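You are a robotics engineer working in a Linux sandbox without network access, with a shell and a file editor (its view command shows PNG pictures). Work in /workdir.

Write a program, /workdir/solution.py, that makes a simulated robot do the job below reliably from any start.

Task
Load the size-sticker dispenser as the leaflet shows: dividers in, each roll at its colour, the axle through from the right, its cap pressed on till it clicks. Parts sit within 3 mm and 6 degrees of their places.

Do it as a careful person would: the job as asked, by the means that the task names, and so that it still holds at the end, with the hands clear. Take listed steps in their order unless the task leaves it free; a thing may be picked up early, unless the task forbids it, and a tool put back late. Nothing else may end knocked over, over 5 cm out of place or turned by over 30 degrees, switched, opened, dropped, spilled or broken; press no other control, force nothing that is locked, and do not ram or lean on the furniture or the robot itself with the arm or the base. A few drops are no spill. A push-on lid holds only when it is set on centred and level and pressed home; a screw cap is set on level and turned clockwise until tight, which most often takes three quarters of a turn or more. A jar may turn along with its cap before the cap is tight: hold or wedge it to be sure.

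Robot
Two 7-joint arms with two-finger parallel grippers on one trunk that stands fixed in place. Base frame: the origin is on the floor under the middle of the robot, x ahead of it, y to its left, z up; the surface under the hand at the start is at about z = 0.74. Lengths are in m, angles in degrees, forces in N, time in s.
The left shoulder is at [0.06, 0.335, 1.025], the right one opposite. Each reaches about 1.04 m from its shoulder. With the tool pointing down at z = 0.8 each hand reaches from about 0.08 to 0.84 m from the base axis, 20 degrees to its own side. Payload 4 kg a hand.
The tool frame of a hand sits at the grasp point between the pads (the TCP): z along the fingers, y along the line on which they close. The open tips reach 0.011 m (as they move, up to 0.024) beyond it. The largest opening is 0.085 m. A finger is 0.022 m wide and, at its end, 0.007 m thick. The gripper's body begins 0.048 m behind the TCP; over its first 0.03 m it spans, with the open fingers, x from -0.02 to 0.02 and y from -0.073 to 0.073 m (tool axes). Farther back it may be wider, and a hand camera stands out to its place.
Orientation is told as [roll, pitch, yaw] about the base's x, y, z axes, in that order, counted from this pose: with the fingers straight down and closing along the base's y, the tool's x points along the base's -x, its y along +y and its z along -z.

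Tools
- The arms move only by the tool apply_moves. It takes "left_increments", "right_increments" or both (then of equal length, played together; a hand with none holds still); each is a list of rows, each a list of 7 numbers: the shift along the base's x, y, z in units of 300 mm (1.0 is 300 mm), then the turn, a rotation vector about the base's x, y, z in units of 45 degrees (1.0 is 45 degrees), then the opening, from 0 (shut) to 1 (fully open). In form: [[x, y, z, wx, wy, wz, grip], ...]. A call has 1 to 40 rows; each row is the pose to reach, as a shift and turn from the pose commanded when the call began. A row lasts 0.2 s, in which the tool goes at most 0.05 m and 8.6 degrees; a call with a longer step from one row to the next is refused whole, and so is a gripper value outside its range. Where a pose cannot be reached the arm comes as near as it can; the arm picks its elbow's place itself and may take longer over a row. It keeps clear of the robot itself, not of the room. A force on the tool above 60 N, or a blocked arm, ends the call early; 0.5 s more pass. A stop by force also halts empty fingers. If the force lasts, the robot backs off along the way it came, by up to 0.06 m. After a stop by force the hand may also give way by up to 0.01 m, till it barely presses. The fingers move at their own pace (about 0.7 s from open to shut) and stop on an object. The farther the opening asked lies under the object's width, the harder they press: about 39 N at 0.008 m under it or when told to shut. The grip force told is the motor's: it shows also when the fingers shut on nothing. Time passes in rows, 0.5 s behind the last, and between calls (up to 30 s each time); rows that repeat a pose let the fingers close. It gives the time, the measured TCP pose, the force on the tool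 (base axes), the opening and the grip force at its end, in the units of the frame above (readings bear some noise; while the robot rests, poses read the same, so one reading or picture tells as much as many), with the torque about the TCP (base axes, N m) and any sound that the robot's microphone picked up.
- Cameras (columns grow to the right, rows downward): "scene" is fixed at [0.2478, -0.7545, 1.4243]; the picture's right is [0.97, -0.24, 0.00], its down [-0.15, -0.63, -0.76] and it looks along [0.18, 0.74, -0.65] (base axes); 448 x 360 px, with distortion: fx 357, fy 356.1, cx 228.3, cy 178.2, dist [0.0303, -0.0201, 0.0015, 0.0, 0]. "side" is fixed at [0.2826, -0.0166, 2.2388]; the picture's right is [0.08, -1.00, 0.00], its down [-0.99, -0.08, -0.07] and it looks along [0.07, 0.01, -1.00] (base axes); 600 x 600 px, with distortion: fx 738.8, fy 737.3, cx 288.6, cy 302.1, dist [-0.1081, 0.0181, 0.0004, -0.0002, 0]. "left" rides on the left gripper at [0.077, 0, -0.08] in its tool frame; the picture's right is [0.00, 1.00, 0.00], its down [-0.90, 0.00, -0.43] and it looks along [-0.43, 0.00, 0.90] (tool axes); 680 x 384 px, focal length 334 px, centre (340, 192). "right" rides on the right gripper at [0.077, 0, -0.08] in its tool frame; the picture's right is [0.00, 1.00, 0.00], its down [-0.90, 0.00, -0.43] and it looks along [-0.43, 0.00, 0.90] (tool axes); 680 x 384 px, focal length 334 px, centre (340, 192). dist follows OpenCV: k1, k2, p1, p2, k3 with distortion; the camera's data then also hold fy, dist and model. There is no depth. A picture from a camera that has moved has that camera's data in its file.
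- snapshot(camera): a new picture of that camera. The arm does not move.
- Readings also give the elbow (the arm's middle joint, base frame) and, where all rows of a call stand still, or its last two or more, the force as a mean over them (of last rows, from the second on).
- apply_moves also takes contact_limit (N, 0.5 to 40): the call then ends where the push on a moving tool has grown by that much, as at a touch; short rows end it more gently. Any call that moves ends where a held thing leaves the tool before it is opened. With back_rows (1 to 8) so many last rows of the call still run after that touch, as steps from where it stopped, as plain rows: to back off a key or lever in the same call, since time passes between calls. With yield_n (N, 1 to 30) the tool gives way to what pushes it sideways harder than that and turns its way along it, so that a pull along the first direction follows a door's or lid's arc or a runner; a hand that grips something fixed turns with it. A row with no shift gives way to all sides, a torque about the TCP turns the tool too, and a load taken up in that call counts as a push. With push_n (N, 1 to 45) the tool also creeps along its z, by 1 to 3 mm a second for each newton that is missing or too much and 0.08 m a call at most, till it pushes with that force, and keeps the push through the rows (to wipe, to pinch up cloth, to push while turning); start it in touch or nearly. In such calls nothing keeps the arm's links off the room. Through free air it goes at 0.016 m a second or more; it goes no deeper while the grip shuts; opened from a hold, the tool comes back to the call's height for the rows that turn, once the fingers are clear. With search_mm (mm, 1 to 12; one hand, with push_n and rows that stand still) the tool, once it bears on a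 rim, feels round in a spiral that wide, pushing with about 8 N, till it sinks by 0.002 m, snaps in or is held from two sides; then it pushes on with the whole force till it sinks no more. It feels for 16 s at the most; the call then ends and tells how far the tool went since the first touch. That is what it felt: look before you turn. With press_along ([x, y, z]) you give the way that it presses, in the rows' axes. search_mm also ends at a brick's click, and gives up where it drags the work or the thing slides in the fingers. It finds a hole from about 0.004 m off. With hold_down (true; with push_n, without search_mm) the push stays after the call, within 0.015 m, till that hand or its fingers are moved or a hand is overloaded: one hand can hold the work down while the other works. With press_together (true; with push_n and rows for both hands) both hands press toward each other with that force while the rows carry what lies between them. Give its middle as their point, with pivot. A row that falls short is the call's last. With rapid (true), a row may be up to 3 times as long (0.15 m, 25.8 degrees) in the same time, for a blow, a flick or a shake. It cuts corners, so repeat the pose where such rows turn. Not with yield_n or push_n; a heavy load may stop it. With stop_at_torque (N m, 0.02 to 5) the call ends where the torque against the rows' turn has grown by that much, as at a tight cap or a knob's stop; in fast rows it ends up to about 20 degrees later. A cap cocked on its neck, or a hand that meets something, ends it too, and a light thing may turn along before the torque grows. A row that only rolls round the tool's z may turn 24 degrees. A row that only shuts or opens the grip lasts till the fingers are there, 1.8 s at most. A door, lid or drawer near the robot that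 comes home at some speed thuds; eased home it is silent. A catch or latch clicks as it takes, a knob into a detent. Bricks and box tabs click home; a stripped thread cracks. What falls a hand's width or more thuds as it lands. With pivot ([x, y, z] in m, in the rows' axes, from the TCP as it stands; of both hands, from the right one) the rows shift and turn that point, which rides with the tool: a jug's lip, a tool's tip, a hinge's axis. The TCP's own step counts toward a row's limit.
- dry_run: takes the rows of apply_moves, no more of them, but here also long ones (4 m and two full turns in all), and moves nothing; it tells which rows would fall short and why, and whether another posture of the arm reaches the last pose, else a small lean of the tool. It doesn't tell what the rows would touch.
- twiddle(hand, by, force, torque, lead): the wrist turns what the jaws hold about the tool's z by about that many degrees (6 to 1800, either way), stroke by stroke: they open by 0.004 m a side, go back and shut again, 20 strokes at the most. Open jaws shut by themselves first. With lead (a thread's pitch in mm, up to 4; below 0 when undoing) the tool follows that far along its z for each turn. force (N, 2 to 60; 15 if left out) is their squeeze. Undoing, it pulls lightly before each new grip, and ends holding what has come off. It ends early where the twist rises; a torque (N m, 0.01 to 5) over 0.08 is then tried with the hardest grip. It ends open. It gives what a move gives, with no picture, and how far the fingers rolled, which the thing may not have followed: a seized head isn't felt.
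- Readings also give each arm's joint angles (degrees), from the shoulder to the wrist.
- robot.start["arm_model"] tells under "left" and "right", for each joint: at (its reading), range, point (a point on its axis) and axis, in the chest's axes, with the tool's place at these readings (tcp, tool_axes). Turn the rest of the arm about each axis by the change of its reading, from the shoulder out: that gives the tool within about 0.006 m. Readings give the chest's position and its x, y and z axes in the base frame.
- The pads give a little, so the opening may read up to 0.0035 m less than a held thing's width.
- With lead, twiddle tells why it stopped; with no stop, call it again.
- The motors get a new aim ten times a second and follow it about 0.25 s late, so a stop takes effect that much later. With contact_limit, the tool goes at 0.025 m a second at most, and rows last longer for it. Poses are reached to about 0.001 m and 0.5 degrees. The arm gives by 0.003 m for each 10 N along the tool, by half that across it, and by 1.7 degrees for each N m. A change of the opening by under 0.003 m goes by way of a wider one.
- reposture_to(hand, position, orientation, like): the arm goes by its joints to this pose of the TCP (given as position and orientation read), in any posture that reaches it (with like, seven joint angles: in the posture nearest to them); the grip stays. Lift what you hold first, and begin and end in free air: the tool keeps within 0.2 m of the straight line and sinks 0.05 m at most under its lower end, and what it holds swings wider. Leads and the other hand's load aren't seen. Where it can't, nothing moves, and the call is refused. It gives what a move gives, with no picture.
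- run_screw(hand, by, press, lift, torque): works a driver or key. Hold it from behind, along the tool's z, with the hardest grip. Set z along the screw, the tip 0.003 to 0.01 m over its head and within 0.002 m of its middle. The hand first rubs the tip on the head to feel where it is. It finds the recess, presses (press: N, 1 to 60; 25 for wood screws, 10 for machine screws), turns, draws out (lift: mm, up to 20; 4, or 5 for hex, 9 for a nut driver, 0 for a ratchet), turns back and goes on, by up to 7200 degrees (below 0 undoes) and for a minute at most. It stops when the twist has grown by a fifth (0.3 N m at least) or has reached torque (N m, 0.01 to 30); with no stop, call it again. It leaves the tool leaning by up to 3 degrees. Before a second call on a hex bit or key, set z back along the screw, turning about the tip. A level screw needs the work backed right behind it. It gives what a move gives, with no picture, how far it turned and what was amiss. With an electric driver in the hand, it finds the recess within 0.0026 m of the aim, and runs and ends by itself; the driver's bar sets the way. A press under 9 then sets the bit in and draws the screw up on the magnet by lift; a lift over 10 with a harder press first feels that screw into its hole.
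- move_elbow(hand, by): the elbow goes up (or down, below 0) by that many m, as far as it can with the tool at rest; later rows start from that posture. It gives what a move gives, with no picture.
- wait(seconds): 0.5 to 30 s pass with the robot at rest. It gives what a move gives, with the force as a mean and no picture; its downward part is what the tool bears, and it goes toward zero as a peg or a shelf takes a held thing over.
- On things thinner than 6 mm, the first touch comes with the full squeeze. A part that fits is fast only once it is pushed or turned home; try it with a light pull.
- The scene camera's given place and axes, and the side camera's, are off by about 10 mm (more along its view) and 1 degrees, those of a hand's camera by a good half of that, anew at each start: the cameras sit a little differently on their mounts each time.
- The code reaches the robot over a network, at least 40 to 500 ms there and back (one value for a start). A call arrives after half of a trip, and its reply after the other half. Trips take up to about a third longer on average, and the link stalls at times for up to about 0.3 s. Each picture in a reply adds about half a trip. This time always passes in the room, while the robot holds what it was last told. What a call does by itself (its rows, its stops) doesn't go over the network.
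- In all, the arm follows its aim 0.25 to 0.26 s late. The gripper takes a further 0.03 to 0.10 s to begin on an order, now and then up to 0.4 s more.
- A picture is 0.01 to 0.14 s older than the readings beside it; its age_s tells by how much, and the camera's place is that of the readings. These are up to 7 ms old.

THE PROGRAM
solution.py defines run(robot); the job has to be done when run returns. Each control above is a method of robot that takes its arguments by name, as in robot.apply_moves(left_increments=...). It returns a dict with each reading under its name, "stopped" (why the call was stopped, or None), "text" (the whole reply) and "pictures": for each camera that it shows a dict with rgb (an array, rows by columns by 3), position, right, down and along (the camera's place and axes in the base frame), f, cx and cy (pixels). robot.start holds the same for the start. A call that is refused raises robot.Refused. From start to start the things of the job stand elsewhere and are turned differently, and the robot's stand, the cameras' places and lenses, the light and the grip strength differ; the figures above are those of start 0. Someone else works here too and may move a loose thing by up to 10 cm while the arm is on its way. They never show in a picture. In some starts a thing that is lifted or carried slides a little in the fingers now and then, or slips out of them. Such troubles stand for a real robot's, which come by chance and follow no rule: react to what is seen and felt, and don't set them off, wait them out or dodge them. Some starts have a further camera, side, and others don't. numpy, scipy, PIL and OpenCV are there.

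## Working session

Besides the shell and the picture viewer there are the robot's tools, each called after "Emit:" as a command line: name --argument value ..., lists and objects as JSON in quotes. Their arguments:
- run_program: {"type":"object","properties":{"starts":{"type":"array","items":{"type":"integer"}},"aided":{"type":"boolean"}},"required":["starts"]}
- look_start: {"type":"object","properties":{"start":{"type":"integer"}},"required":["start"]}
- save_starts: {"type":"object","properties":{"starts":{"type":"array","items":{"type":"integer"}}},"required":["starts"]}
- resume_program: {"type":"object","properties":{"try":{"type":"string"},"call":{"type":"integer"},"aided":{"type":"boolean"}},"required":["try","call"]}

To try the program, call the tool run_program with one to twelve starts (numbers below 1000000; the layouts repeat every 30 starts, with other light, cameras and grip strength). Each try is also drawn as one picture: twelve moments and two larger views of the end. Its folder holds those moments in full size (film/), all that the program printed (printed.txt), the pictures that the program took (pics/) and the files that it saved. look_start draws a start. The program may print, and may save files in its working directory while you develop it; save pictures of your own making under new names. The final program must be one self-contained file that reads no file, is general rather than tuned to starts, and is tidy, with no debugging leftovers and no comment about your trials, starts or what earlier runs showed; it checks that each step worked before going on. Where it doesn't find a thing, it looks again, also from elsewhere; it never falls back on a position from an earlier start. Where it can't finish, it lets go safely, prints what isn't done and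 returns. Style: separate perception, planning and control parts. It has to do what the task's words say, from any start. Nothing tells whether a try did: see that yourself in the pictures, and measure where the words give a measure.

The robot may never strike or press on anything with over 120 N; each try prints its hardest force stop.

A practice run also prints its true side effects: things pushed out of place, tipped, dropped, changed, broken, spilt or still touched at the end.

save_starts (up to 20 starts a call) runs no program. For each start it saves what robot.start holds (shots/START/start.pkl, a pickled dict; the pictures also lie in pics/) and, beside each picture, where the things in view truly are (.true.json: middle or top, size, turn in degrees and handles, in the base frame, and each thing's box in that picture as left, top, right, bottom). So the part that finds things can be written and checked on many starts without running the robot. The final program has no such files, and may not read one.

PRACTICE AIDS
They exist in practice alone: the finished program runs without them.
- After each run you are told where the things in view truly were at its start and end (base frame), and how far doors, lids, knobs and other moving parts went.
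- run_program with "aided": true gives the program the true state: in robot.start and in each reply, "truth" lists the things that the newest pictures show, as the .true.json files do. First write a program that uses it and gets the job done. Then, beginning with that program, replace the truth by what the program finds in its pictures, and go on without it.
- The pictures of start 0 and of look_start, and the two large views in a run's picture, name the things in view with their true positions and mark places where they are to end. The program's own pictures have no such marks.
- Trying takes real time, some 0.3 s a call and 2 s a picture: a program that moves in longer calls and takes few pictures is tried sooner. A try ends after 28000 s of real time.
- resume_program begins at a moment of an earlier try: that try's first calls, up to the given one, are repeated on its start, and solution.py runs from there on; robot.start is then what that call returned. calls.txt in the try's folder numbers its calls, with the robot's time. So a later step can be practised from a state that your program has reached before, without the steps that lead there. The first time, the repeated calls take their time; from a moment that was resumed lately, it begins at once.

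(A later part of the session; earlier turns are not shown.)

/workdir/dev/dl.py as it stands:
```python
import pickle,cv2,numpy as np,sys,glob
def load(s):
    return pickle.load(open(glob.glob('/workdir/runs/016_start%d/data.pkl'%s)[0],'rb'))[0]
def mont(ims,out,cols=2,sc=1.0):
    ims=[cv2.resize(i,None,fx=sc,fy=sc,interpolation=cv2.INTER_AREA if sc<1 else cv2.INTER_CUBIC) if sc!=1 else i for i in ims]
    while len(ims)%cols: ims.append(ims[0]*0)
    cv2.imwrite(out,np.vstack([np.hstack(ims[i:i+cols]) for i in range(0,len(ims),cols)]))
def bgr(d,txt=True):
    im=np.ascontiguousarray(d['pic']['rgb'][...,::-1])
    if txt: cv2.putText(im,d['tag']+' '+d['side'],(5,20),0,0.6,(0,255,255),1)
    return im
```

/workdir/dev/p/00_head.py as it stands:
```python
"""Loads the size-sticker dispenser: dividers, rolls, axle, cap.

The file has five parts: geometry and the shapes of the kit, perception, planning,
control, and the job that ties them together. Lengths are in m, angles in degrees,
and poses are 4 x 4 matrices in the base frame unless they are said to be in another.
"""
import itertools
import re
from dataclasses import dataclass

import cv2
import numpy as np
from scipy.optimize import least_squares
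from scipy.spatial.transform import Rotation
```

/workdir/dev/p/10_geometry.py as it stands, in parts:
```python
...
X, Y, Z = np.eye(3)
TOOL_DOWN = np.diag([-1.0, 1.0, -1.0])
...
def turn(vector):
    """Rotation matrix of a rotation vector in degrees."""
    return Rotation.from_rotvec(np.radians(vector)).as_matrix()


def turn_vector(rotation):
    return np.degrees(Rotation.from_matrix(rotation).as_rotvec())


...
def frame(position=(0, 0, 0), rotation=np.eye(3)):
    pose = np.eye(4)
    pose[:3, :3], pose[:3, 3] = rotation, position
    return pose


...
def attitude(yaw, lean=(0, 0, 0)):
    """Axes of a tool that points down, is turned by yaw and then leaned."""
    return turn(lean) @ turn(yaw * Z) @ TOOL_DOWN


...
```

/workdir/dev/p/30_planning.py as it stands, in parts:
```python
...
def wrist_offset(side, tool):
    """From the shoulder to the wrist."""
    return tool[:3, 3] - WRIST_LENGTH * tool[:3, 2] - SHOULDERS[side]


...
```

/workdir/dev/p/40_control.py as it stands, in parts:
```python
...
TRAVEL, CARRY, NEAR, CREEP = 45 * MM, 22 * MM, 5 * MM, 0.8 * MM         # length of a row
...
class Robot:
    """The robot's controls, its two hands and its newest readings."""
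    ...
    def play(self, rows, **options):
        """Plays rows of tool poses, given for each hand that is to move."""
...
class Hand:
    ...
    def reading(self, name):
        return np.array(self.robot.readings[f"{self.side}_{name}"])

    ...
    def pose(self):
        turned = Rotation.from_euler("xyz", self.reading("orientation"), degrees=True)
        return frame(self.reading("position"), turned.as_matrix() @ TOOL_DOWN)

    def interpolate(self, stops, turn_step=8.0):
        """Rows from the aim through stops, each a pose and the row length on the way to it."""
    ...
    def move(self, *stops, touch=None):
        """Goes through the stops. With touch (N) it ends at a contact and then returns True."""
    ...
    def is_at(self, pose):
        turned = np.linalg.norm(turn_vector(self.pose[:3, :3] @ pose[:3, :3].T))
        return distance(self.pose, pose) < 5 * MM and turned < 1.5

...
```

Emit:
resume_program --try "016_start66" --call 180

```text
start 66: the program ran to its end; ended at 385 s after 4 calls; force stops 0; side effects: none; picture: runs/017_start66/film.png
truly, at the start (base frame, m): red sticker roll middle [0.59, 0.16, 0.777], turned 0.0 degrees; yellow sticker roll middle [0.59, -0.45, 0.777], turned 0.0 degrees; green sticker roll middle [0.59, -0.31, 0.777], turned 0.0 degrees; blue sticker roll middle [0.59, 0.23, 0.777], turned 0.0 degrees; purple sticker roll middle [0.59, -0.38, 0.777], turned 0.0 degrees; orange sticker roll middle [0.59, 0.09, 0.777], turned 0.0 degrees; divider middle [0.43, 0.25, 0.788], turned -90.0 degrees; divider middle [0.43, 0.21, 0.788], turned -90.0 degrees; divider middle [0.43, 0.17, 0.788], turned -90.0 degrees; divider middle [0.43, 0.13, 0.788], turned -90.0 degrees; divider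 middle [0.43, 0.09, 0.788], turned -90.0 degrees; axle middle [0.429, -0.365, 0.767], turned -180.0 degrees; end cap middle [0.391, -0.05, 0.76], turned 0.0 degrees; sticker kit board middle [0.49, -0.11, 0.755], turned -90.0 degrees; sticker dispenser middle [0.531, -0.11, 0.779], turned -90.0 degrees; red heater lead middle [0.64, 0.47, 0.743]
truly, at the end (base frame, m): red sticker roll middle [0.54, -0.029, 0.788], turned 0.0 degrees; yellow sticker roll middle [0.54, -0.062, 0.788], turned -180.0 degrees; green sticker roll middle [0.574, -0.228, 0.777], turned -178.0 degrees; blue sticker roll middle [0.59, 0.23, 0.777], turned 0.0 degrees; purple sticker roll middle [0.59, -0.38, 0.777], turned 0.0 degrees; orange sticker roll middle [0.59, 0.09, 0.777], turned 0.0 degrees; divider middle [0.54, -0.046, 0.796], turned -90.0 degrees; divider middle [0.519, 0.017, 0.779], turned -70.0 degrees; divider middle [0.54, -0.11, 0.796], turned -90.0 degrees; divider middle [0.541, -0.142, 0.796], turned -90.0 degrees; divider middle [0.541, -0.174, 0.796], turned -90.0 degrees; axle middle [0.429, -0.365, 0.767], turned -180.0 degrees; end cap middle [0.391, -0.05, 0.76], turned 0.0 degrees; red heater lead middle [0.64, 0.47, 0.743]; red heater plug middle [0.744, 0.446, 0.747], turned -90.0 degrees; red heater plug middle [0.744, 0.494, 0.747], turned -90.0 degrees
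e
[168, 162, 155, 149, 142, 136, 129, 123, 116, 110, 103, 97, 90]
left hand would fall short: row 10, 11, 12, 13 (row 10: joint 6, 7 at its end (1 is at the shoulder); short by 0.005 m and 8.0 degrees; another posture of the arm reaches the last pose)
hover 382.2 [0.579 0.221 0.891] (np.float64(117.99431346687929), array([ 4.526, -3.82 ,  0.   ])) [ -16.3   85.6 -114.2   84.1  -86.4 -117.3  175.3] [0.459 0.462 1.065] None
time_s: 382.2
left_position: [0.5791, 0.2209, 0.8915]
left_orientation: [-5.5, -2.2, 118.1]
left_ft_force: [1.0, -0.9, -0.4]
left_torque: [0.03, -0.02, 0.03]
left_grip_width: 0.0853
left_gripper_force: 0.1
left_joint angles: [-16.3, 85.6, -114.2, 84.1, -86.4, -117.3, 175.3]
left_elbow: [0.4593, 0.4617, 1.0653]
left hand out of reach, approached as far as the arm can: row 10 (row 10: joint 6, 7 at its end (1 is at the shoulder); short by 0.005 m and 8.0 degrees)
right_position: [0.3293, -0.5502, 1.0505]
right_orientation: [0.1, -0.2, -179.9]
right_ft_force: [-1.1, 0.0, 0.4]
right_torque: [0.01, 0.0, -0.01]
right_grip_width: 0.0851
right_gripper_force: 0.0
right_joint angles: [-92.3, 48.4, -108.7, 97.7, 45.8, 98.7, -16.0]
right_elbow: [0.0352, -0.6395, 1.3116]
left joints allow a turn about the tool's z of: [0.0, -350.0]
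chest position: [-0.0002, -0.0002, 1.0248]
chest axes: [[1.0, 0.0, 0.0], [0.0, 1.0, 0.0], [0.0, 0.0, 1.0]]
elbow 383.6 [0.579 0.221 0.892] (np.float64(117.98260329263417), array([ 4.749, -3.815,  0.   ])) [ -17.3   83.  -110.3   84.1  -89.5 -113.7  175.2] [0.454 0.468 1.082] None
time_s: 383.6
left_position: [0.579, 0.2206, 0.8916]
left_orientation: [-5.6, -2.4, 118.1]
left_ft_force: [-0.9, 0.2, -0.2]
left_torque: [0.01, -0.02, 0.01]
left_grip_width: 0.0853
left_gripper_force: 0.1
left_joint angles: [-17.3, 83.0, -110.3, 84.1, -89.5, -113.7, 175.2]
left_elbow: [0.4538, 0.4678, 1.0818]
left hand out of reach, approached as far as the arm can: row 1
right_position: [0.3293, -0.5502, 1.0505]
right_orientation: [0.1, -0.2, -180.0]
right_ft_force: [-0.2, -1.2, -0.5]
right_torque: [0.02, -0.03, 0.02]
right_grip_width: 0.0851
right_gripper_force: 0.0
right_joint angles: [-92.3, 48.4, -108.7, 97.7, 45.8, 98.7, -16.0]
right_elbow: [0.0352, -0.6395, 1.3116]
chest position: [-0.0002, -0.0002, 1.0248]
chest axes: [[1.0, 0.0, 0.0], [0.0, 1.0, 0.0], [0.0, 0.0, 1.0]]
hover 384.8 [0.578 0.221 0.891] (np.float64(117.98749616143311), array([ 4.661, -3.861,  0.   ])) [ -16.5   85.1 -113.5   84.4  -87.  -116.8  175. ] [0.458 0.461 1.065] None
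```

```bash
cd /workdir && cat > dev/t.py <<'E'
UPPER_ARM, FOREARM = 0.4208, 0.3143
def posture(side, tool):
    mirror = 1 if side == "left" else -1
    reach = wrist_offset(side, tool)
    span = np.linalg.norm(reach)
    heading = np.arctan2(reach[1], reach[0])
    bend = np.arccos(np.clip((span**2 - UPPER_ARM**2 - FOREARM**2) / (2 * UPPER_ARM * FOREARM), -1, 1))
    pitch = np.arccos(reach[2] / span) - np.arctan2(FOREARM * np.sin(bend), UPPER_ARM + FOREARM * np.cos(bend))
    forearm = Rotation.from_euler("ZY", [heading, pitch + bend]).as_matrix()
    wrist = Rotation.from_matrix(forearm.T @ tool[:3, :3] @ turn(180 * Z)).as_euler("ZYZ")
    return np.degrees([-mirror * heading, pitch, 0, bend, mirror * wrist[0], wrist[1], mirror * wrist[2]])
def run(controls):
    np.set_printoptions(precision=2,suppress=True,linewidth=200)
    rb=Robot(controls); L,R=rb.left,rb.right
    def show(a,t): print(t,a.side,rb.readings['time_s'],a.reading('joint angles').round(),posture(a.side,a.pose).round(),a.reading('elbow'),'' if a.is_at(a.want) else 'SHORT')
    def rep(a,P):
        o=Rotation.from_matrix(P[:3,:3]@TOOL_DOWN).as_euler('xyz',degrees=True)
        try: rb.readings=controls.reposture_to(hand=a.side,position=P[:3,3].tolist(),orientation=o.tolist(),like=posture(a.side,P).tolist())
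        except controls.Refused as e: print('refused',e)
        a.aim=a.pose; a.want=P; show(a,'rep')
    def go(a,p,yaw,lean=(0,0,0)):
        P=frame(p,attitude(yaw,lean)); a.want=P; a.move((P,TRAVEL)); show(a,str((np.round(p-B,2),yaw,lean)))
    B=np.array([0.49,-0.11,0.749]) if R.pose[0,3]>0.44 else np.array([0.39,-0.26,0.749])
    rep(L,frame([0.33,0.47,1.05],attitude(180))); print(rb.readings['text'])
    rep(R,frame(B+[0,0,0.25],attitude(180)))
    for p,yaw,lean in [((0,0,.14),180,(0,0,0)),((0,0,.14),270,(0,0,0)),((0,0,.14),90,(0,0,0)),((0,0,.14),180,(20,0,0)),((0,0,.14),180,(-20,0,0)),((0,0,.14),180,(0,20,0)),((0,-.3,.25),180,(0,0,0))]+[((-.06,.2,.14),180,(0,0,0)),((.05,0,.14),180,(0,0,0))]*3+[((.1,-.3,.14),270,(0,0,0)),((.05,0,.14),270,(0,0,0)),((.05,0,.14),180,(0,0,0))]*3+[((-.06,-.36,.03),270,(0,0,0)),((-.06,-.36,.14),270,(0,0,0)),((-.06,.15,.14),270,(45,0,0)),((-.06,.15,.14),270,(-45,0,0)),((-.06,.15,.14),180,(0,0,0))]:
        go(R,B+p,yaw,lean)
    rb.readings=controls.move_elbow(hand='right',by=0.3); show(R,'elbow')
    go(R,np.array([0.33,-0.55,1.05]),180)
    for p,yaw,lean in [((0.1,.34,.14),90,(0,0,0)),((0.05,0,.14),90,(0,0,0)),((0.05,0,.14),180,(0,0,0))]*2+[((-.1,.06,.14),270,(0,0,0)),((.05,.11,.14),270,(0,0,0))]:
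        go(L,B+p,yaw,lean)
E
cat dev/p/00_head.py dev/p/10_geometry.py dev/p/30_planning.py dev/p/40_control.py dev/t.py > solution.py; python3 - <<'E'
import pickle
for s in (6,12,28,5): print(s,pickle.load(open(f'/workdir/shots/{s}/start.pkl','rb'))['right_position'])
E
```

```text
6 [0.5267, -0.133, 1.004]
12 [0.4935, -0.2281, 0.993]
28 [0.5219, -0.1519, 1.0099]
5 [0.45, -0.0939, 1.0529]
```

```bash
cd /workdir && sed -i 's/if R.pose\[0,3\]>0.44/if R.pose[1,3]>-0.18/' dev/t.py && cat dev/p/00_head.py dev/p/10_geometry.py dev/p/30_planning.py dev/p/40_control.py dev/t.py > solution.py
```

```text
(no output)
```

Emit:
run_program --starts '[6,12]' --aided true

```text
start 6: the program ran to its end; ended at 122 s after 40 calls; force stops 0; side effects: none; picture: runs/018_start6/film.png
truly, at the start (base frame, m): red sticker roll middle [0.59, 0.16, 0.777], turned 0.0 degrees; yellow sticker roll middle [0.59, -0.45, 0.777], turned 0.0 degrees; green sticker roll middle [0.59, -0.31, 0.777], turned 0.0 degrees; blue sticker roll middle [0.59, 0.23, 0.777], turned 0.0 degrees; purple sticker roll middle [0.59, -0.38, 0.777], turned 0.0 degrees; orange sticker roll middle [0.59, 0.09, 0.777], turned 0.0 degrees; divider middle [0.43, 0.25, 0.788], turned -90.0 degrees; divider middle [0.43, 0.21, 0.788], turned -90.0 degrees; divider middle [0.43, 0.17, 0.788], turned -90.0 degrees; divider middle [0.43, 0.13, 0.788], turned -90.0 degrees; divider middle [0.43, 0.09, 0.788], turned -90.0 degrees; axle middle [0.429, -0.365, 0.767], turned -180.0 degrees; end cap middle [0.391, -0.05, 0.76], turned 0.0 degrees; sticker dispenser middle [0.531, -0.11, 0.779], turned -90.0 degrees; sticker kit board middle [0.49, -0.11, 0.755], turned -90.0 degrees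; dispenser leaflet middle [0.809, -0.064, 0.873], turned -80.0 degrees
truly, at the end (base frame, m): red sticker roll middle [0.59, 0.16, 0.777], turned 0.0 degrees; yellow sticker roll middle [0.59, -0.45, 0.777], turned 0.0 degrees; green sticker roll middle [0.59, -0.31, 0.777], turned 0.0 degrees; blue sticker roll middle [0.59, 0.23, 0.777], turned 0.0 degrees; purple sticker roll middle [0.59, -0.38, 0.777], turned 0.0 degrees; orange sticker roll middle [0.59, 0.09, 0.777], turned 0.0 degrees; divider middle [0.43, 0.25, 0.788], turned -90.0 degrees; divider middle [0.43, 0.21, 0.788], turned -90.0 degrees; divider middle [0.43, 0.17, 0.788], turned -90.0 degrees; divider middle [0.43, 0.13, 0.788], turned -90.0 degrees; divider middle [0.43, 0.09, 0.788], turned -90.0 degrees; axle middle [0.429, -0.365, 0.767], turned -180.0 degrees; end cap middle [0.391, -0.05, 0.76], turned 0.0 degrees; sticker dispenser middle [0.531, -0.11, 0.779], turned -90.0 degrees; sticker kit board middle [0.49, -0.11, 0.755], turned -90.0 degrees; dispenser leaflet middle [0.809, -0.064, 0.873], turned -80.0 degrees
.34] 
(array([0.05, 0.  , 0.14]), 270, (0, 0, 0)) right 76.5 [ 11.  40. -23.  82.  17.  61.  52.] [25. 38.  0. 82.  0. 60. 64.] [ 0.32 -0.29  1.35] 
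(array([0.05, 0.  , 0.14]), 180, (0, 0, 0)) right 79.4 [ 24.  37.  -0.  83.   0.  59. -25.] [ 25.  38.   0.  83.  -0.  59. -25.] [ 0.3  -0.23  1.36] 
(array([-0.06, -0.36,  0.03]), 270, (0, 0, 0)) right 82.4 [-38.  38. -23. 115.  27.  31.  85.] [-21.  36.   0. 116.  -1.  28. 111.] [ 0.26 -0.49  1.35] 
(array([-0.06, -0.36,  0.14]), 270, (0, 0, 0)) right 83.7 [-44.  27. -32. 109.  18.  50.  93.] [-20.  23.   0. 110.   0.  47. 110.] [ 0.19 -0.46  1.41] 
(array([-0.06,  0.15,  0.14]), 270, (45, 0, 0)) right 86.7 [-13.  48. -55. 113. -11.  14.  77.] [ 23.  34.   0. 114. -77.  42. 132.] [ 0.36 -0.41  1.31] 
(array([-0.06,  0.15,  0.14]), 270, (-45, 0, 0)) right 89.8 [ 58.  68.  -1.  36.  25. 114.  34.] [ 58.  69.   0.  34.  24. 115.  35.] [ 0.27 -0.01  1.19] 
(array([-0.06,  0.15,  0.14]), 180, (0, 0, 0)) right 93.8 [ 50.  37.   8.  84.  -5.  59. -41.] [ 46.  37.   0.  83.   1.  59. -46.] [ 0.23 -0.14  1.36] 
elbow right 94.7 [ 50.  37.   8.  84.  -5.  59. -41.] [ 46.  37.   0.  83.   1.  59. -46.] [ 0.23 -0.14  1.36] 
(array([-0.16, -0.44,  0.3 ]), 180, (0, 0, 0)) right 98.2 [ -7.   6.  36. 101.  -4.  74.  44.] [-39.   5.   0. 100.  -0.  74.  39.] [ 0.1  -0.34  1.44] 
(array([0.1 , 0.34, 0.14]), 90, (0, 0, 0)) left 102.0 [  5.  40. -10.  79.   7.  62.  74.] [11. 39.  0. 79.  0. 62. 78.] [0.33 0.31 1.35] 
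(array([0.05, 0.  , 0.14]), 90, (0, 0, 0)) left 104.3 [39. 55. -9. 47.  8. 78. 44.] [43. 56.  0. 46.  0. 78. 47.] [0.33 0.12 1.26] 
(array([0.05, 0.  , 0.14]), 180, (0, 0, 0)) left 108.0 [ 46.  55.  10.  49.  -8.  77. -39.] [ 43.  55.   0.  47.   0.  78. -43.] [0.3  0.09 1.26] 
(array([0.1 , 0.34, 0.14]), 90, (0, 0, 0)) left 111.8 [  3.  40. -13.  80.  10.  61.  72.] [11. 39.  0. 80. -0. 60. 79.] [0.33 0.32 1.35] 
(array([0.05, 0.  , 0.14]), 90, (0, 0, 0)) left 113.9 [ 39.  56. -10.  47.   9.  78.  43.] [43. 56.  0. 46. -0. 79. 47.] [0.33 0.11 1.26] 
(array([0.05, 0.  , 0.14]), 180, (0, 0, 0)) left 117.7 [ 45.  55.   7.  48.  -6.  77. -40.] [ 43.  55.   0.  46.  -0.  78. -43.] [0.31 0.09 1.27] 
(array([-0.1 ,  0.06,  0.14]), 270, (0, 0, 0)) left 120.6 [  67.   36.   29.   89.  -20.   59. -122.] [  50.   35.    0.   88.    0.   57. -140.] [0.17 0.1  1.36] 
(array([0.05, 0.11, 0.14]), 270, (0, 0, 0)) left 122.0 [  48.   46.   28.   69.  -21.   70. -110.] [  35.   45.    0.   68.   -0.   67. -125.] [0.27 0.1  1.31]

start 12: the program ran to its end; ended at 120 s after 40 calls; force stops 0; side effects: none; picture: runs/018_start12/film.png
truly, at the start (base frame, m): red sticker roll middle [0.49, 0.01, 0.777], turned 0.0 degrees; yellow sticker roll middle [0.49, -0.6, 0.777], turned 0.0 degrees; green sticker roll middle [0.49, -0.46, 0.777], turned 0.0 degrees; blue sticker roll middle [0.49, 0.08, 0.777], turned 0.0 degrees; purple sticker roll middle [0.49, -0.53, 0.777], turned 0.0 degrees; orange sticker roll middle [0.49, -0.06, 0.777], turned 0.0 degrees; divider middle [0.33, 0.1, 0.788], turned -90.0 degrees; divider middle [0.33, 0.06, 0.788], turned -90.0 degrees; divider middle [0.33, 0.02, 0.788], turned -90.0 degrees; divider middle [0.33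, -0.02, 0.788], turned -90.0 degrees; divider middle [0.33, -0.06, 0.788], turned -90.0 degrees; axle middle [0.329, -0.515, 0.767], turned -180.0 degrees; end cap middle [0.291, -0.2, 0.76], turned 0.0 degrees; sticker dispenser middle [0.431, -0.26, 0.779], turned -90.0 degrees; sticker kit board middle [0.39, -0.26, 0.755], turned -90.0 degrees; dispenser leaflet middle [0.702, -0.324, 0.873], turned -85.0 degrees
truly, at the end (base frame, m): red sticker roll middle [0.49, 0.01, 0.777], turned 0.0 degrees; yellow sticker roll middle [0.49, -0.6, 0.777], turned 0.0 degrees; green sticker roll middle [0.49, -0.46, 0.777], turned 0.0 degrees; blue sticker roll middle [0.49, 0.08, 0.777], turned 0.0 degrees; purple sticker roll middle [0.49, -0.53, 0.777], turned 0.0 degrees; orange sticker roll middle [0.49, -0.06, 0.777], turned 0.0 degrees; divider middle [0.33, 0.1, 0.788], turned -90.0 degrees; divider middle [0.33, 0.06, 0.788], turned -90.0 degrees; divider middle [0.33, 0.02, 0.788], turned -90.0 degrees; divider middle [0.33, -0.02, 0.788], turned -90.0 degrees; divider middle [0.33, -0.06, 0.788], turned -90.0 degrees; axle middle [0.329, -0.515, 0.767], turned -180.0 degrees; end cap middle [0.291, -0.2, 0.76], turned 0.0 degrees; sticker dispenser middle [0.431, -0.26, 0.779], turned -90.0 degrees; sticker kit board middle [0.39, -0.26, 0.755], turned -90.0 degrees; dispenser leaflet middle [0.702, -0.324, 0.873], turned -85.0 degrees
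1.37] 
(array([0.05, 0.  , 0.14]), 270, (0, 0, 0)) right 73.1 [ -5.  24. -21. 111.  11.  47.  69.] [ 11.  22.   0. 111.  -0.  47.  79.] [ 0.23 -0.35  1.41] 
(array([0.05, 0.  , 0.14]), 180, (0, 0, 0)) right 76.1 [ 11.  22.   2. 112.  -1.  46.  -9.] [ 11.  22.   0. 111.  -0.  46. -11.] [ 0.22 -0.3   1.42] 
(array([-0.06, -0.36,  0.03]), 270, (0, 0, 0)) right 80.0 [-62.  38. -21. 115.  26.  31. 113.] [-46.  36.   0. 116.   0.  28. 136.] [ 0.18 -0.56  1.36] 
(array([-0.06, -0.36,  0.14]), 270, (0, 0, 0)) right 82.0 [-69.  26. -30. 110.  17.  48. 120.] [-47.  23.   0. 111.  -0.  46. 136.] [ 0.12 -0.5   1.4 ] 
(array([-0.06,  0.15,  0.14]), 270, (45, 0, 0)) right 85.2 [-43.  43. -62. 136. -30.  15. 111.] [  1.  25.   0. 138. -74.  47. 155.] [ 0.26 -0.53  1.33] 
(array([-0.06,  0.15,  0.14]), 270, (-45, 0, 0)) right 88.5 [58. 43. -1. 92. 23. 86. 21.] [59. 44.  0. 90. 22. 86. 22.] [ 0.22 -0.09  1.33] 
(array([-0.06,  0.15,  0.14]), 180, (0, 0, 0)) right 92.6 [ 49.  18.  13. 118.  -5.  44. -34.] [ 40.  18.   0. 118.   1.  44. -41.] [ 0.15 -0.23  1.42] 
elbow right 93.5 [ 49.  18.  13. 118.  -5.  44. -34.] [ 40.  18.   0. 118.   1.  44. -41.] [ 0.15 -0.23  1.42] 
(array([-0.06, -0.29,  0.3 ]), 180, (0, 0, 0)) right 96.3 [  6.   6.  51. 101.  -5.  75.  47.] [-39.   5.   0. 100.  -0.  74.  39.] [ 0.11 -0.33  1.44] 
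(array([0.1 , 0.34, 0.14]), 90, (0, 0, 0)) left 99.4 [ 11.  39. -32.  88.  22.  60.  42.] [31. 35.  0. 88.  0. 57. 59.] [0.32 0.28 1.36] 
(array([0.05, 0.  , 0.14]), 90, (0, 0, 0)) left 102.6 [ 53.  68. -26.  23.  24.  91.  27.] [58. 67.  0. 20.  0. 92. 32.] [0.3  0.02 1.19] 
(array([0.05, 0.  , 0.14]), 180, (0, 0, 0)) left 106.4 [ 54.  67. -15.  23.  14.  91. -60.] [ 57.  68.   0.  20.   0.  92. -57.] [0.29 0.02 1.19] 
(array([0.1 , 0.34, 0.14]), 90, (0, 0, 0)) left 109.6 [  5.  42. -42.  89.  30.  62.  35.] [31. 34.  0. 89. -0. 56. 60.] [0.33 0.31 1.35] 
(array([0.05, 0.  , 0.14]), 90, (0, 0, 0)) left 112.2 [ 52.  69. -34.  22.  32.  93.  26.] [57. 68.  0. 19. -0. 93. 33.] [0.31 0.03 1.18] 
(array([0.05, 0.  , 0.14]), 180, (0, 0, 0)) left 115.5 [ 53.  69. -27.  20.  25.  93. -62.] [ 57.  69.   0.  17.  -0.  95. -57.] [0.3  0.02 1.18] 
(array([-0.1 ,  0.06,  0.14]), 270, (0, 0, 0)) left 118.6 [  60.   44.  -12.   71.    9.   66. -163.] [  67.   44.    0.   70.   -0.   66. -157.] [0.21 0.08 1.33] 
(array([0.05, 0.11, 0.14]), 270, (0, 0, 0)) left 120.0 [  46.   50.  -12.   60.    9.   71. -146.] [  52.   50.    0.   59.   -0.   72. -141.] [0.29 0.1  1.3 ]
```

```bash
cd /workdir && head -40 runs/018_start6/printed.txt | cut -c1-200; grep -c SHORT runs/018_start*/printed.txt
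```

```text
rep left 9.7 [-13.  -0.  15. 106.   0.  74.  28.] [-27.  -0.   0. 106.  -0.  74.  27.] [0.05 0.33 1.45] 
time_s: 9.7
left_position: [0.3297, 0.47, 1.0501]
left_orientation: [-0.1, 0.2, -180.0]
left_ft_force: [0.6, 0.0, -0.1]
left_torque: [0.0, -0.01, 0.01]
left_grip_width: 0.0851
left_gripper_force: 0.0
left_joint angles: [-12.7, -0.4, 15.0, 106.3, 0.1, 73.9, 27.6]
left_elbow: [0.0535, 0.3326, 1.4456]
right_position: [0.5267, -0.1331, 1.004]
right_orientation: [0.1, 0.0, 0.1]
right_ft_force: [-0.7, 0.7, -0.6]
right_torque: [0.0, 0.02, 0.03]
right_grip_width: 0.0852
right_gripper_force: 0.0
right_joint angles: [0.5, 34.2, -39.8, 75.0, 21.4, 78.2, 140.5]
right_elbow: [0.296, -0.3348, 1.3787]
chest position: [0.0001, 0.0001, 1.0247]
chest axes: [[1.0, 0.0, 0.0], [0.0, 1.0, 0.0], [0.0, 0.0, 1.0]]
rep right 18.8 [ 28.  26.   1.  82.  -0.  72. -26.] [ 28.  26.   0.  81.   0.  73. -28.] [ 0.22 -0.25  1.4 ] 
(array([0.  , 0.  , 0.14]), 180, (0, 0, 0)) right 20.1 [ 27.  32.   1.  93.  -1.  55. -26.] [ 27.  33.   0.  92.  -0.  55. -27.] [ 0.26 -0.23  1.38] 
(array([0.  , 0.  , 0.14]), 270, (0, 0, 0)) right 23.1 [ 12.  35. -23.  92.  15.  56.  50.] [27. 33.  0. 92. -0. 55. 63.] [ 0.29 -0.29  1.37] 
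(array([0.  , 0.  , 0.14]), 90, (0, 0, 0)) right 28.9 [  43.   34.   25.   94.  -16.   56. -104.] [  28.   33.    0.   92.    0.   55. -118.] [ 0.23 -0.17  1.37] 
(array([0.  , 0.  , 0.14]), 180, (20, 0, 0)) right 32.2 [  7.  31. -11. 101. -20.  44.  -3.] [ 15.  30.   0. 101. -27.  46.   3.] [ 0.27 -0.31  1.39] 
(array([0.  , 0.  , 0.14]), 180, (-20, 0, 0)) right 34.0 [ 42.  40.   9.  82.  11.  70. -40.] [ 38.  40.   0.  81.  17.  71. -45.] [ 0.26 -0.15  1.35] 
(array([0.  , 0.  , 0.14]), 180, (0, 20, 0)) right 35.5 [ 22.  45.  -1.  72.  -7.  81. -20.] [ 23.  45.   0.  72.  -8.  82. -21.] [ 0.34 -0.22  1.32] 
(array([ 0.  , -0.3 ,  0.25]), 180, (0, 0, 0)) right 38.4 [-7. 20.  5. 91. -2. 69. 13.] [-10.  20.   0.  91.  -0.  69.  10.] [ 0.2  -0.35  1.42] 
(array([-0.06,  0.2 ,  0.14]), 180, (0, 0, 0)) right 42.1 [ 47.  41.  -3.  75.   2.  64. -50.] [ 49.  42.   0.  74.   0.  64. -49.] [ 0.25 -0.13  1.34] 
(array([0.05, 0.  , 0.14]), 180, (0, 0, 0)) right 44.7 [ 23.  38.  -3.  83.   2.  59. -26.] [ 25.  38.   0.  83.   0.  60. -25.] [ 0.3  -0.23  1.36] 
(array([-0.06,  0.2 ,  0.14]), 180, (0, 0, 0)) right 47.2 [ 46.  42.  -3.  75.   2.  63. -50.] [ 49.  42.   0.  74.  -0.  64. -49.] [ 0.26 -0.13  1.34] 
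(array([0.05, 0.  , 0.14]), 180, (0, 0, 0)) right 49.7 [ 23.  38.  -2.  83.   2.  59. -26.] [ 25.  38.   0.  83.   0.  59. -25.] [ 0.3  -0.23  1.36] 
(array([-0.06,  0.2 ,  0.14]), 180, (0, 0, 0)) right 51.6 [ 48.  42.  -2.  74.   2.  64. -50.] [ 49.  42.   0.  73.   0.  64. -49.] [ 0.26 -0.12  1.34] SHORT
(array([0.05, 0.  , 0.14]), 180, (0, 0, 0)) right 54.1 [ 23.  38.  -2.  83.   2.  60. -26.] [ 25.  38.   0.  82.   0.  60. -25.] [ 0.3  -0.23  1.36] 
(array([ 0.1 , -0.3 ,  0.14]), 270, (0, 0, 0)) right 57.9 [-23.  42. -25.  80.  18.  63.  85.] [-8. 39.  0. 80.  0. 61. 98.] [ 0.32 -0.44  1.34] 
(array([0.05, 0.  , 0.14]), 270, (0, 0, 0)) right 59.9 [ 10.  41. -26.  82.  19.  61.  51.] [25. 38.  0. 83.  0. 60. 65.] [ 0.33 -0.29  1.35] 
(array([0.05, 0.  , 0.14]), 180, (0, 0, 0)) right 62.8 [ 23.  38.  -2.  83.   2.  60. -26.] [ 25.  38.   0.  82.   0.  60. -25.] [ 0.29 -0.24  1.36] 
(array([ 0.1 , -0.3 ,  0.14]), 270, (0, 0, 0)) right 65.8 [-23.  41. -25.  80.  18.  62.  85.] [-8. 39.  0. 81. -0. 61. 99.] [ 0.31 -0.45  1.34] 
(array([0.05, 0.  , 0.14]), 270, (0, 0, 0)) right 67.8 [ 11.  40. -24.  82.  18.  62.  51.] [25. 38.  0. 82.  0. 60. 65.] [ 0.33 -0.29  1.35] 
(array([0.05, 0.  , 0.14]), 180, (0, 0, 0)) right 71.5 [ 24.  38.  -1.  83.   1.  59. -25.] [ 25.  38.   0.  83.   0.  60. -25.] [ 0.3  -0.23  1.36] 
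runs/018_start12/printed.txt:1
runs/018_start6/printed.txt:1
```

```bash
cd /workdir && grep -B2 -A1 SHORT runs/018_start12/printed.txt | cut -c1-200; sed -n 10,18p runs/018_start6/calls.txt; cat > dev/t2.py <<'E'
def run(controls):
    np.set_printoptions(precision=4,suppress=True,linewidth=200)
    rb=Robot(controls); L,R=rb.left,rb.right
    B=np.array([0.49,-0.11,0.749])
    for k in range(14):
        P=frame(B+[(-.06,.2,.14),(.05,0,.14)][k%2],attitude(180))
        a0=R.aim; rows=R.interpolate([(P,TRAVEL)]); rb.play({R:rows})
        print(k,len(rows),rb.readings['time_s'],(R.pose[:3,3]-P[:3,3])*1000,turn_vector(R.pose[:3,:3]@P[:3,:3].T),rb.readings['stopped'],'reach' in rb.readings['text'])
        if k%3==0: rb.play({R:[P]}); print('     ',(R.pose[:3,3]-P[:3,3])*1000)
E
cat dev/p/00_head.py dev/p/10_geometry.py dev/p/30_planning.py dev/p/40_control.py dev/t2.py > solution.py
```

```text
(array([ 0.  , -0.3 ,  0.25]), 180, (0, 0, 0)) right 35.0 [-17.  16.  23.  98.  -6.  68.  42.] [-34.  15.   0.  98.   0.  67.  34.] [ 0.17 -0.37  1.43] 
(array([-0.06,  0.2 ,  0.14]), 180, (0, 0, 0)) right 38.8 [ 44.  21.  -1. 113.   1.  46. -45.] [ 45.  21.   0. 112.   0.  46. -46.] [ 0.17 -0.23  1.42] 
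(array([0.05, 0.  , 0.14]), 180, (0, 0, 0)) right 41.4 [ 12.  21.   3. 112.  -2.  47.  -9.] [ 11.  22.   0. 111.  -0.  47. -11.] [ 0.21 -0.3   1.42] SHORT
(array([-0.06,  0.2 ,  0.14]), 180, (0, 0, 0)) right 43.4 [ 44.  22.  -2. 112.   1.  46. -46.] [ 46.  22.   0. 112.   0.  46. -46.] [ 0.18 -0.22  1.42] 
10 38.4 s apply_moves
11 42.1 s apply_moves
12 44.7 s apply_moves
13 47.2 s apply_moves
14 49.7 s apply_moves
15 51.6 s apply_moves
16 54.1 s apply_moves
17 57.9 s apply_moves
18 59.9 s apply_moves
```

Emit:
resume_program --try "018_start6" --call 11

```text
start 6: the program ran to its end; ended at 70 s after 19 calls; force stops 0; side effects: none; picture: runs/019_start6/film.png
truly, at the start (base frame, m): red sticker roll middle [0.59, 0.16, 0.777], turned 0.0 degrees; yellow sticker roll middle [0.59, -0.45, 0.777], turned 0.0 degrees; green sticker roll middle [0.59, -0.31, 0.777], turned 0.0 degrees; blue sticker roll middle [0.59, 0.23, 0.777], turned 0.0 degrees; purple sticker roll middle [0.59, -0.38, 0.777], turned 0.0 degrees; orange sticker roll middle [0.59, 0.09, 0.777], turned 0.0 degrees; divider middle [0.43, 0.25, 0.788], turned -90.0 degrees; divider middle [0.43, 0.21, 0.788], turned -90.0 degrees; divider middle [0.43, 0.17, 0.788], turned -90.0 degrees; divider middle [0.43, 0.13, 0.788], turned -90.0 degrees; divider middle [0.43, 0.09, 0.788], turned -90.0 degrees; axle middle [0.429, -0.365, 0.767], turned -180.0 degrees; end cap middle [0.391, -0.05, 0.76], turned 0.0 degrees; sticker dispenser middle [0.531, -0.11, 0.779], turned -90.0 degrees; sticker kit board middle [0.49, -0.11, 0.755], turned -90.0 degrees; dispenser leaflet middle [0.809, -0.064, 0.873], turned -80.0 degrees
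truly, at the end (base frame, m): red sticker roll middle [0.59, 0.16, 0.777], turned 0.0 degrees; yellow sticker roll middle [0.59, -0.45, 0.777], turned 0.0 degrees; green sticker roll middle [0.59, -0.31, 0.777], turned 0.0 degrees; blue sticker roll middle [0.59, 0.23, 0.777], turned 0.0 degrees; purple sticker roll middle [0.59, -0.38, 0.777], turned 0.0 degrees; orange sticker roll middle [0.59, 0.09, 0.777], turned 0.0 degrees; divider middle [0.43, 0.25, 0.788], turned -90.0 degrees; divider middle [0.43, 0.21, 0.788], turned -90.0 degrees; divider middle [0.43, 0.17, 0.788], turned -90.0 degrees; divider middle [0.43, 0.13, 0.788], turned -90.0 degrees; divider middle [0.43, 0.09, 0.788], turned -90.0 degrees; axle middle [0.429, -0.365, 0.767], turned -180.0 degrees; end cap middle [0.391, -0.05, 0.76], turned 0.0 degrees; sticker dispenser middle [0.531, -0.11, 0.779], turned -90.0 degrees; sticker kit board middle [0.49, -0.11, 0.755], turned -90.0 degrees; dispenser leaflet middle [0.809, -0.064, 0.873], turned -80.0 degrees
0 1 43.6 [-0.8  0.6 -0.8] [-0.0001 -0.1    -0.1   ] None False
      [-0.7  0.5 -0.6]
1 6 46.2 [-1.1 -0.2 -3.5] [ 0.1999 -0.1002 -0.0998] None False
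2 6 48.0 [ 0.6  2.8 -2.8] [-0.2003 -0.1997 -0.2003] None False
3 6 49.7 [-1.7  2.6 -2.3] [ 0.1999 -0.1002 -0.0998] None False
      [-1.6  2.6 -2.5]
4 6 52.3 [ 0.2  0.6 -4.1] [-0.2003 -0.1997 -0.2003] None False
5 6 54.0 [-0.4  0.7 -2.8] [ 0.1999 -0.1002 -0.0998] None False
6 6 55.8 [-1.   1.4 -3. ] [-0.2003 -0.1997 -0.2003] None False
      [-1.2  1.3 -2.8]
7 6 58.3 [ 0.   0.5 -2.4] [ 0.2    -0.0002 -0.1   ] None False
8 6 60.1 [ 0.4  1.6 -2.1] [-0.2003 -0.1997 -0.2003] None False
9 6 61.9 [ 0.1  0.8 -0.4] [ 0.1999 -0.1002 -0.0998] None False
      [-0.4  0.6 -0.5]
10 6 64.4 [-0.6  1.6 -3.1] [-0.2003 -0.1997 -0.2003] None False
11 6 66.2 [-1.8  0.8 -3. ] [ 0.2    -0.0002 -0.1   ] None False
12 6 67.9 [-0.9 -1.6 -4.6] [-0.2003 -0.1997 -0.2003] None False
      [-1.2 -1.6 -4.8]
13 6 70.5 [ 1.4  1.2 -0.4] [ 0.2    -0.0002 -0.1   ] None False
```

```bash
cd /workdir/dev && cat > col1.py <<'E'
from dl import *
import matplotlib; 
E
python3 -c "import matplotlib; print(matplotlib.__version__)"; cat > col1.py <<'E'
from dl import *
np.set_printoptions(precision=2,suppress=True,linewidth=200)
def proj(p,X):
    R=np.array([p['right'],p['down'],p['along']]).T; Y=(X-p['position'])@R
    return np.array([p['cx'],p['cy']])+p['f']*Y[...,:2]/Y[...,2:]
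for s in (61,90,66,72,104,115,202,309):
    D=load(s)
    for d in [D[i] for i in (0,1,7,13,16) if i<len(D)]:
        rgb=d['pic']['rgb']; hsv=cv2.cvtColor(rgb.astype(np.float32)/255,cv2.COLOR_RGB2HSV)
        m=(abs(hsv[...,0]-160)<35)&(hsv[...,1]>0.15)&(hsv[...,2]>0.2)
        b=np.median(rgb[m],0); 
        t=(hsv[...,1]<0.2)&(hsv[...,2]>0.6)
        w=np.median(rgb[t],0)
        print(s,d['tag'],d['side'],'board',b,b/b[1],'frac %.2f'%m.mean(),'white',w,w/w[1],'ratio',(b/b[1])/(w/w[1]))
E
python3 col1.py
```

```text
61 first right board [ 88. 127. 117.] [0.69 1.   0.92] frac 0.42 white [188. 190. 184.] [0.99 1.   0.97] ratio [0.7  1.   0.95]
61 cal right board [ 90. 129. 119.] [0.7  1.   0.92] frac 0.61 white [153. 162. 175.] [0.94 1.   1.08] ratio [0.74 1.   0.85]
90 first right board [ 83. 114. 102.] [0.73 1.   0.89] frac 0.48 white [190. 183. 172.] [1.04 1.   0.94] ratio [0.7  1.   0.95]
90 cal right board [ 86. 117. 104.] [0.74 1.   0.89] frac 0.62 white [168. 167. 167.] [1.01 1.   1.  ] ratio [0.73 1.   0.89]
90 cal left board [ 71. 100.  88.] [0.71 1.   0.88] frac 0.60 white [234. 228. 224.] [1.03 1.   0.98] ratio [0.69 1.   0.9 ]
90 survey left board [ 81. 113. 100.] [0.72 1.   0.88] frac 0.35 white [179. 176. 165.] [1.02 1.   0.94] ratio [0.7  1.   0.94]
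90 survey right board [ 89. 122. 108.] [0.73 1.   0.89] frac 0.52 white [204. 197. 185.] [1.04 1.   0.94] ratio [0.7  1.   0.94]
66 first right board [ 94. 132. 115.] [0.71 1.   0.87] frac 0.46 white [186. 183. 170.] [1.02 1.   0.93] ratio [0.7  1.   0.94]
66 cal right board [ 94. 132. 115.] [0.71 1.   0.87] frac 0.61 white [158. 159. 163.] [0.99 1.   1.03] ratio [0.72 1.   0.85]
66 cal left board [ 74. 102.  86.] [0.73 1.   0.84] frac 0.59 white [161. 156. 148.] [1.03 1.   0.95] ratio [0.7  1.   0.89]
66 survey left board [107. 144. 122.] [0.74 1.   0.85] frac 0.33 white [219. 211. 190.] [1.04 1.   0.9 ] ratio [0.72 1.   0.94]
66 survey right board [103. 144. 126.] [0.72 1.   0.88] frac 0.53 white [217. 213. 198.] [1.02 1.   0.93] ratio [0.7  1.   0.94]
72 first right board [ 84. 121. 108.] [0.69 1.   0.89] frac 0.47 white [180. 182. 171.] [0.99 1.   0.94] ratio [0.7  1.   0.95]
72 cal right board [ 88. 128. 113.] [0.69 1.   0.88] frac 0.61 white [154. 159. 162.] [0.97 1.   1.02] ratio [0.71 1.   0.87]
72 cal left board [ 71. 104.  92.] [0.68 1.   0.88] frac 0.61 white [221.  222.  219.5] [1.   1.   0.99] ratio [0.69 1.   0.89]
72 survey left board [ 86. 126. 112.] [0.68 1.   0.89] frac 0.37 white [202. 206. 195.] [0.98 1.   0.95] ratio [0.7  1.   0.94]
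72 survey right board [ 78. 114. 101.] [0.68 1.   0.89] frac 0.52 white [184. 186. 175.] [0.99 1.   0.94] ratio [0.69 1.   0.94]
104 first right board [ 95. 135. 114.] [0.7  1.   0.84] frac 0.50 white [204. 202. 181.] [1.01 1.   0.9 ] ratio [0.7  1.   0.94]
104 cal right board [ 98. 137. 116.] [0.72 1.   0.85] frac 0.62 white [167. 170. 160.] [0.98 1.   0.94] ratio [0.73 1.   0.9 ]
104 cal left board [ 86. 121. 102.] [0.71 1.   0.84] frac 0.60 white [178. 179. 165.] [0.99 1.   0.92] ratio [0.71 1.   0.91]
104 survey left board [106. 150. 126.] [0.71 1.   0.84] frac 0.35 white [220. 220. 197.] [1.  1.  0.9] ratio [0.71 1.   0.94]
104 survey right board [101. 141. 119.] [0.72 1.   0.84] frac 0.53 white [219. 217. 194.] [1.01 1.   0.89] ratio [0.71 1.   0.94]
115 first right board [ 84. 115.  94.] [0.73 1.   0.82] frac 0.49 white [177. 170. 149.] [1.04 1.   0.88] ratio [0.7  1.   0.93]
115 cal right board [ 82. 112.  91.] [0.73 1.   0.81] frac 0.60 white [168. 170. 161.] [0.99 1.   0.95] ratio [0.74 1.   0.86]
115 cal left board [ 84. 119.  99.] [0.71 1.   0.83] frac 0.61 white [166. 170. 164.] [0.98 1.   0.96] ratio [0.72 1.   0.86]
115 survey left board [ 97. 136. 114.] [0.71 1.   0.84] frac 0.35 white [201. 201. 180.] [1.  1.  0.9] ratio [0.71 1.   0.94]
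115 survey right board [ 94. 128. 104.] [0.73 1.   0.81] frac 0.50 white [202. 194. 169.] [1.04 1.   0.87] ratio [0.71 1.   0.93]
202 first right board [ 91. 128. 112.] [0.71 1.   0.88] frac 0.45 white [180. 179. 167.] [1.01 1.   0.93] ratio [0.71 1.   0.94]
202 cal right board [ 84. 119. 104.] [0.71 1.   0.87] frac 0.58 white [170. 170. 161.] [1.   1.   0.95] ratio [0.71 1.   0.92]
202 cal left board [ 74. 105.  91.] [0.7  1.   0.87] frac 0.60 white [161. 166. 162.] [0.97 1.   0.98] ratio [0.73 1.   0.89]
202 survey left board [ 93. 132. 114.] [0.7  1.   0.86] frac 0.35 white [203. 203. 185.] [1.   1.   0.91] ratio [0.7  1.   0.95]
202 survey right board [ 86. 122. 106.] [0.7  1.   0.87] frac 0.51 white [184. 183. 169.] [1.01 1.   0.92] ratio [0.7  1.   0.94]
309 first right board [ 87. 126. 114.] [0.69 1.   0.9 ] frac 0.53 white [183. 186. 178.] [0.98 1.   0.96] ratio [0.7  1.   0.95]
309 cal right board [ 87. 125. 114.] [0.7  1.   0.91] frac 0.62 white [147. 156. 165.] [0.94 1.   1.06] ratio [0.74 1.   0.86]
309 cal left board [ 67. 104.  99.] [0.64 1.   0.95] frac 0.62 white [192. 199. 209.] [0.96 1.   1.05] ratio [0.67 1.   0.91]
309 survey left board [ 88. 134. 127.] [0.66 1.   0.95] frac 0.37 white [191. 205. 205.] [0.93 1.   1.  ] ratio [0.7  1.   0.95]
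309 survey right board [ 90. 129. 117.] [0.7  1.   0.91] frac 0.53 white [177. 180. 174.] [0.98 1.   0.97] ratio [0.71 1.   0.94]Traceback (most recent call last):
  File "<string>", line 1, in <module>
    import matplotlib; print(matplotlib.__version__)
    ^^^^^^^^^^^^^^^^^
ModuleNotFoundError: No module named 'matplotlib'
```

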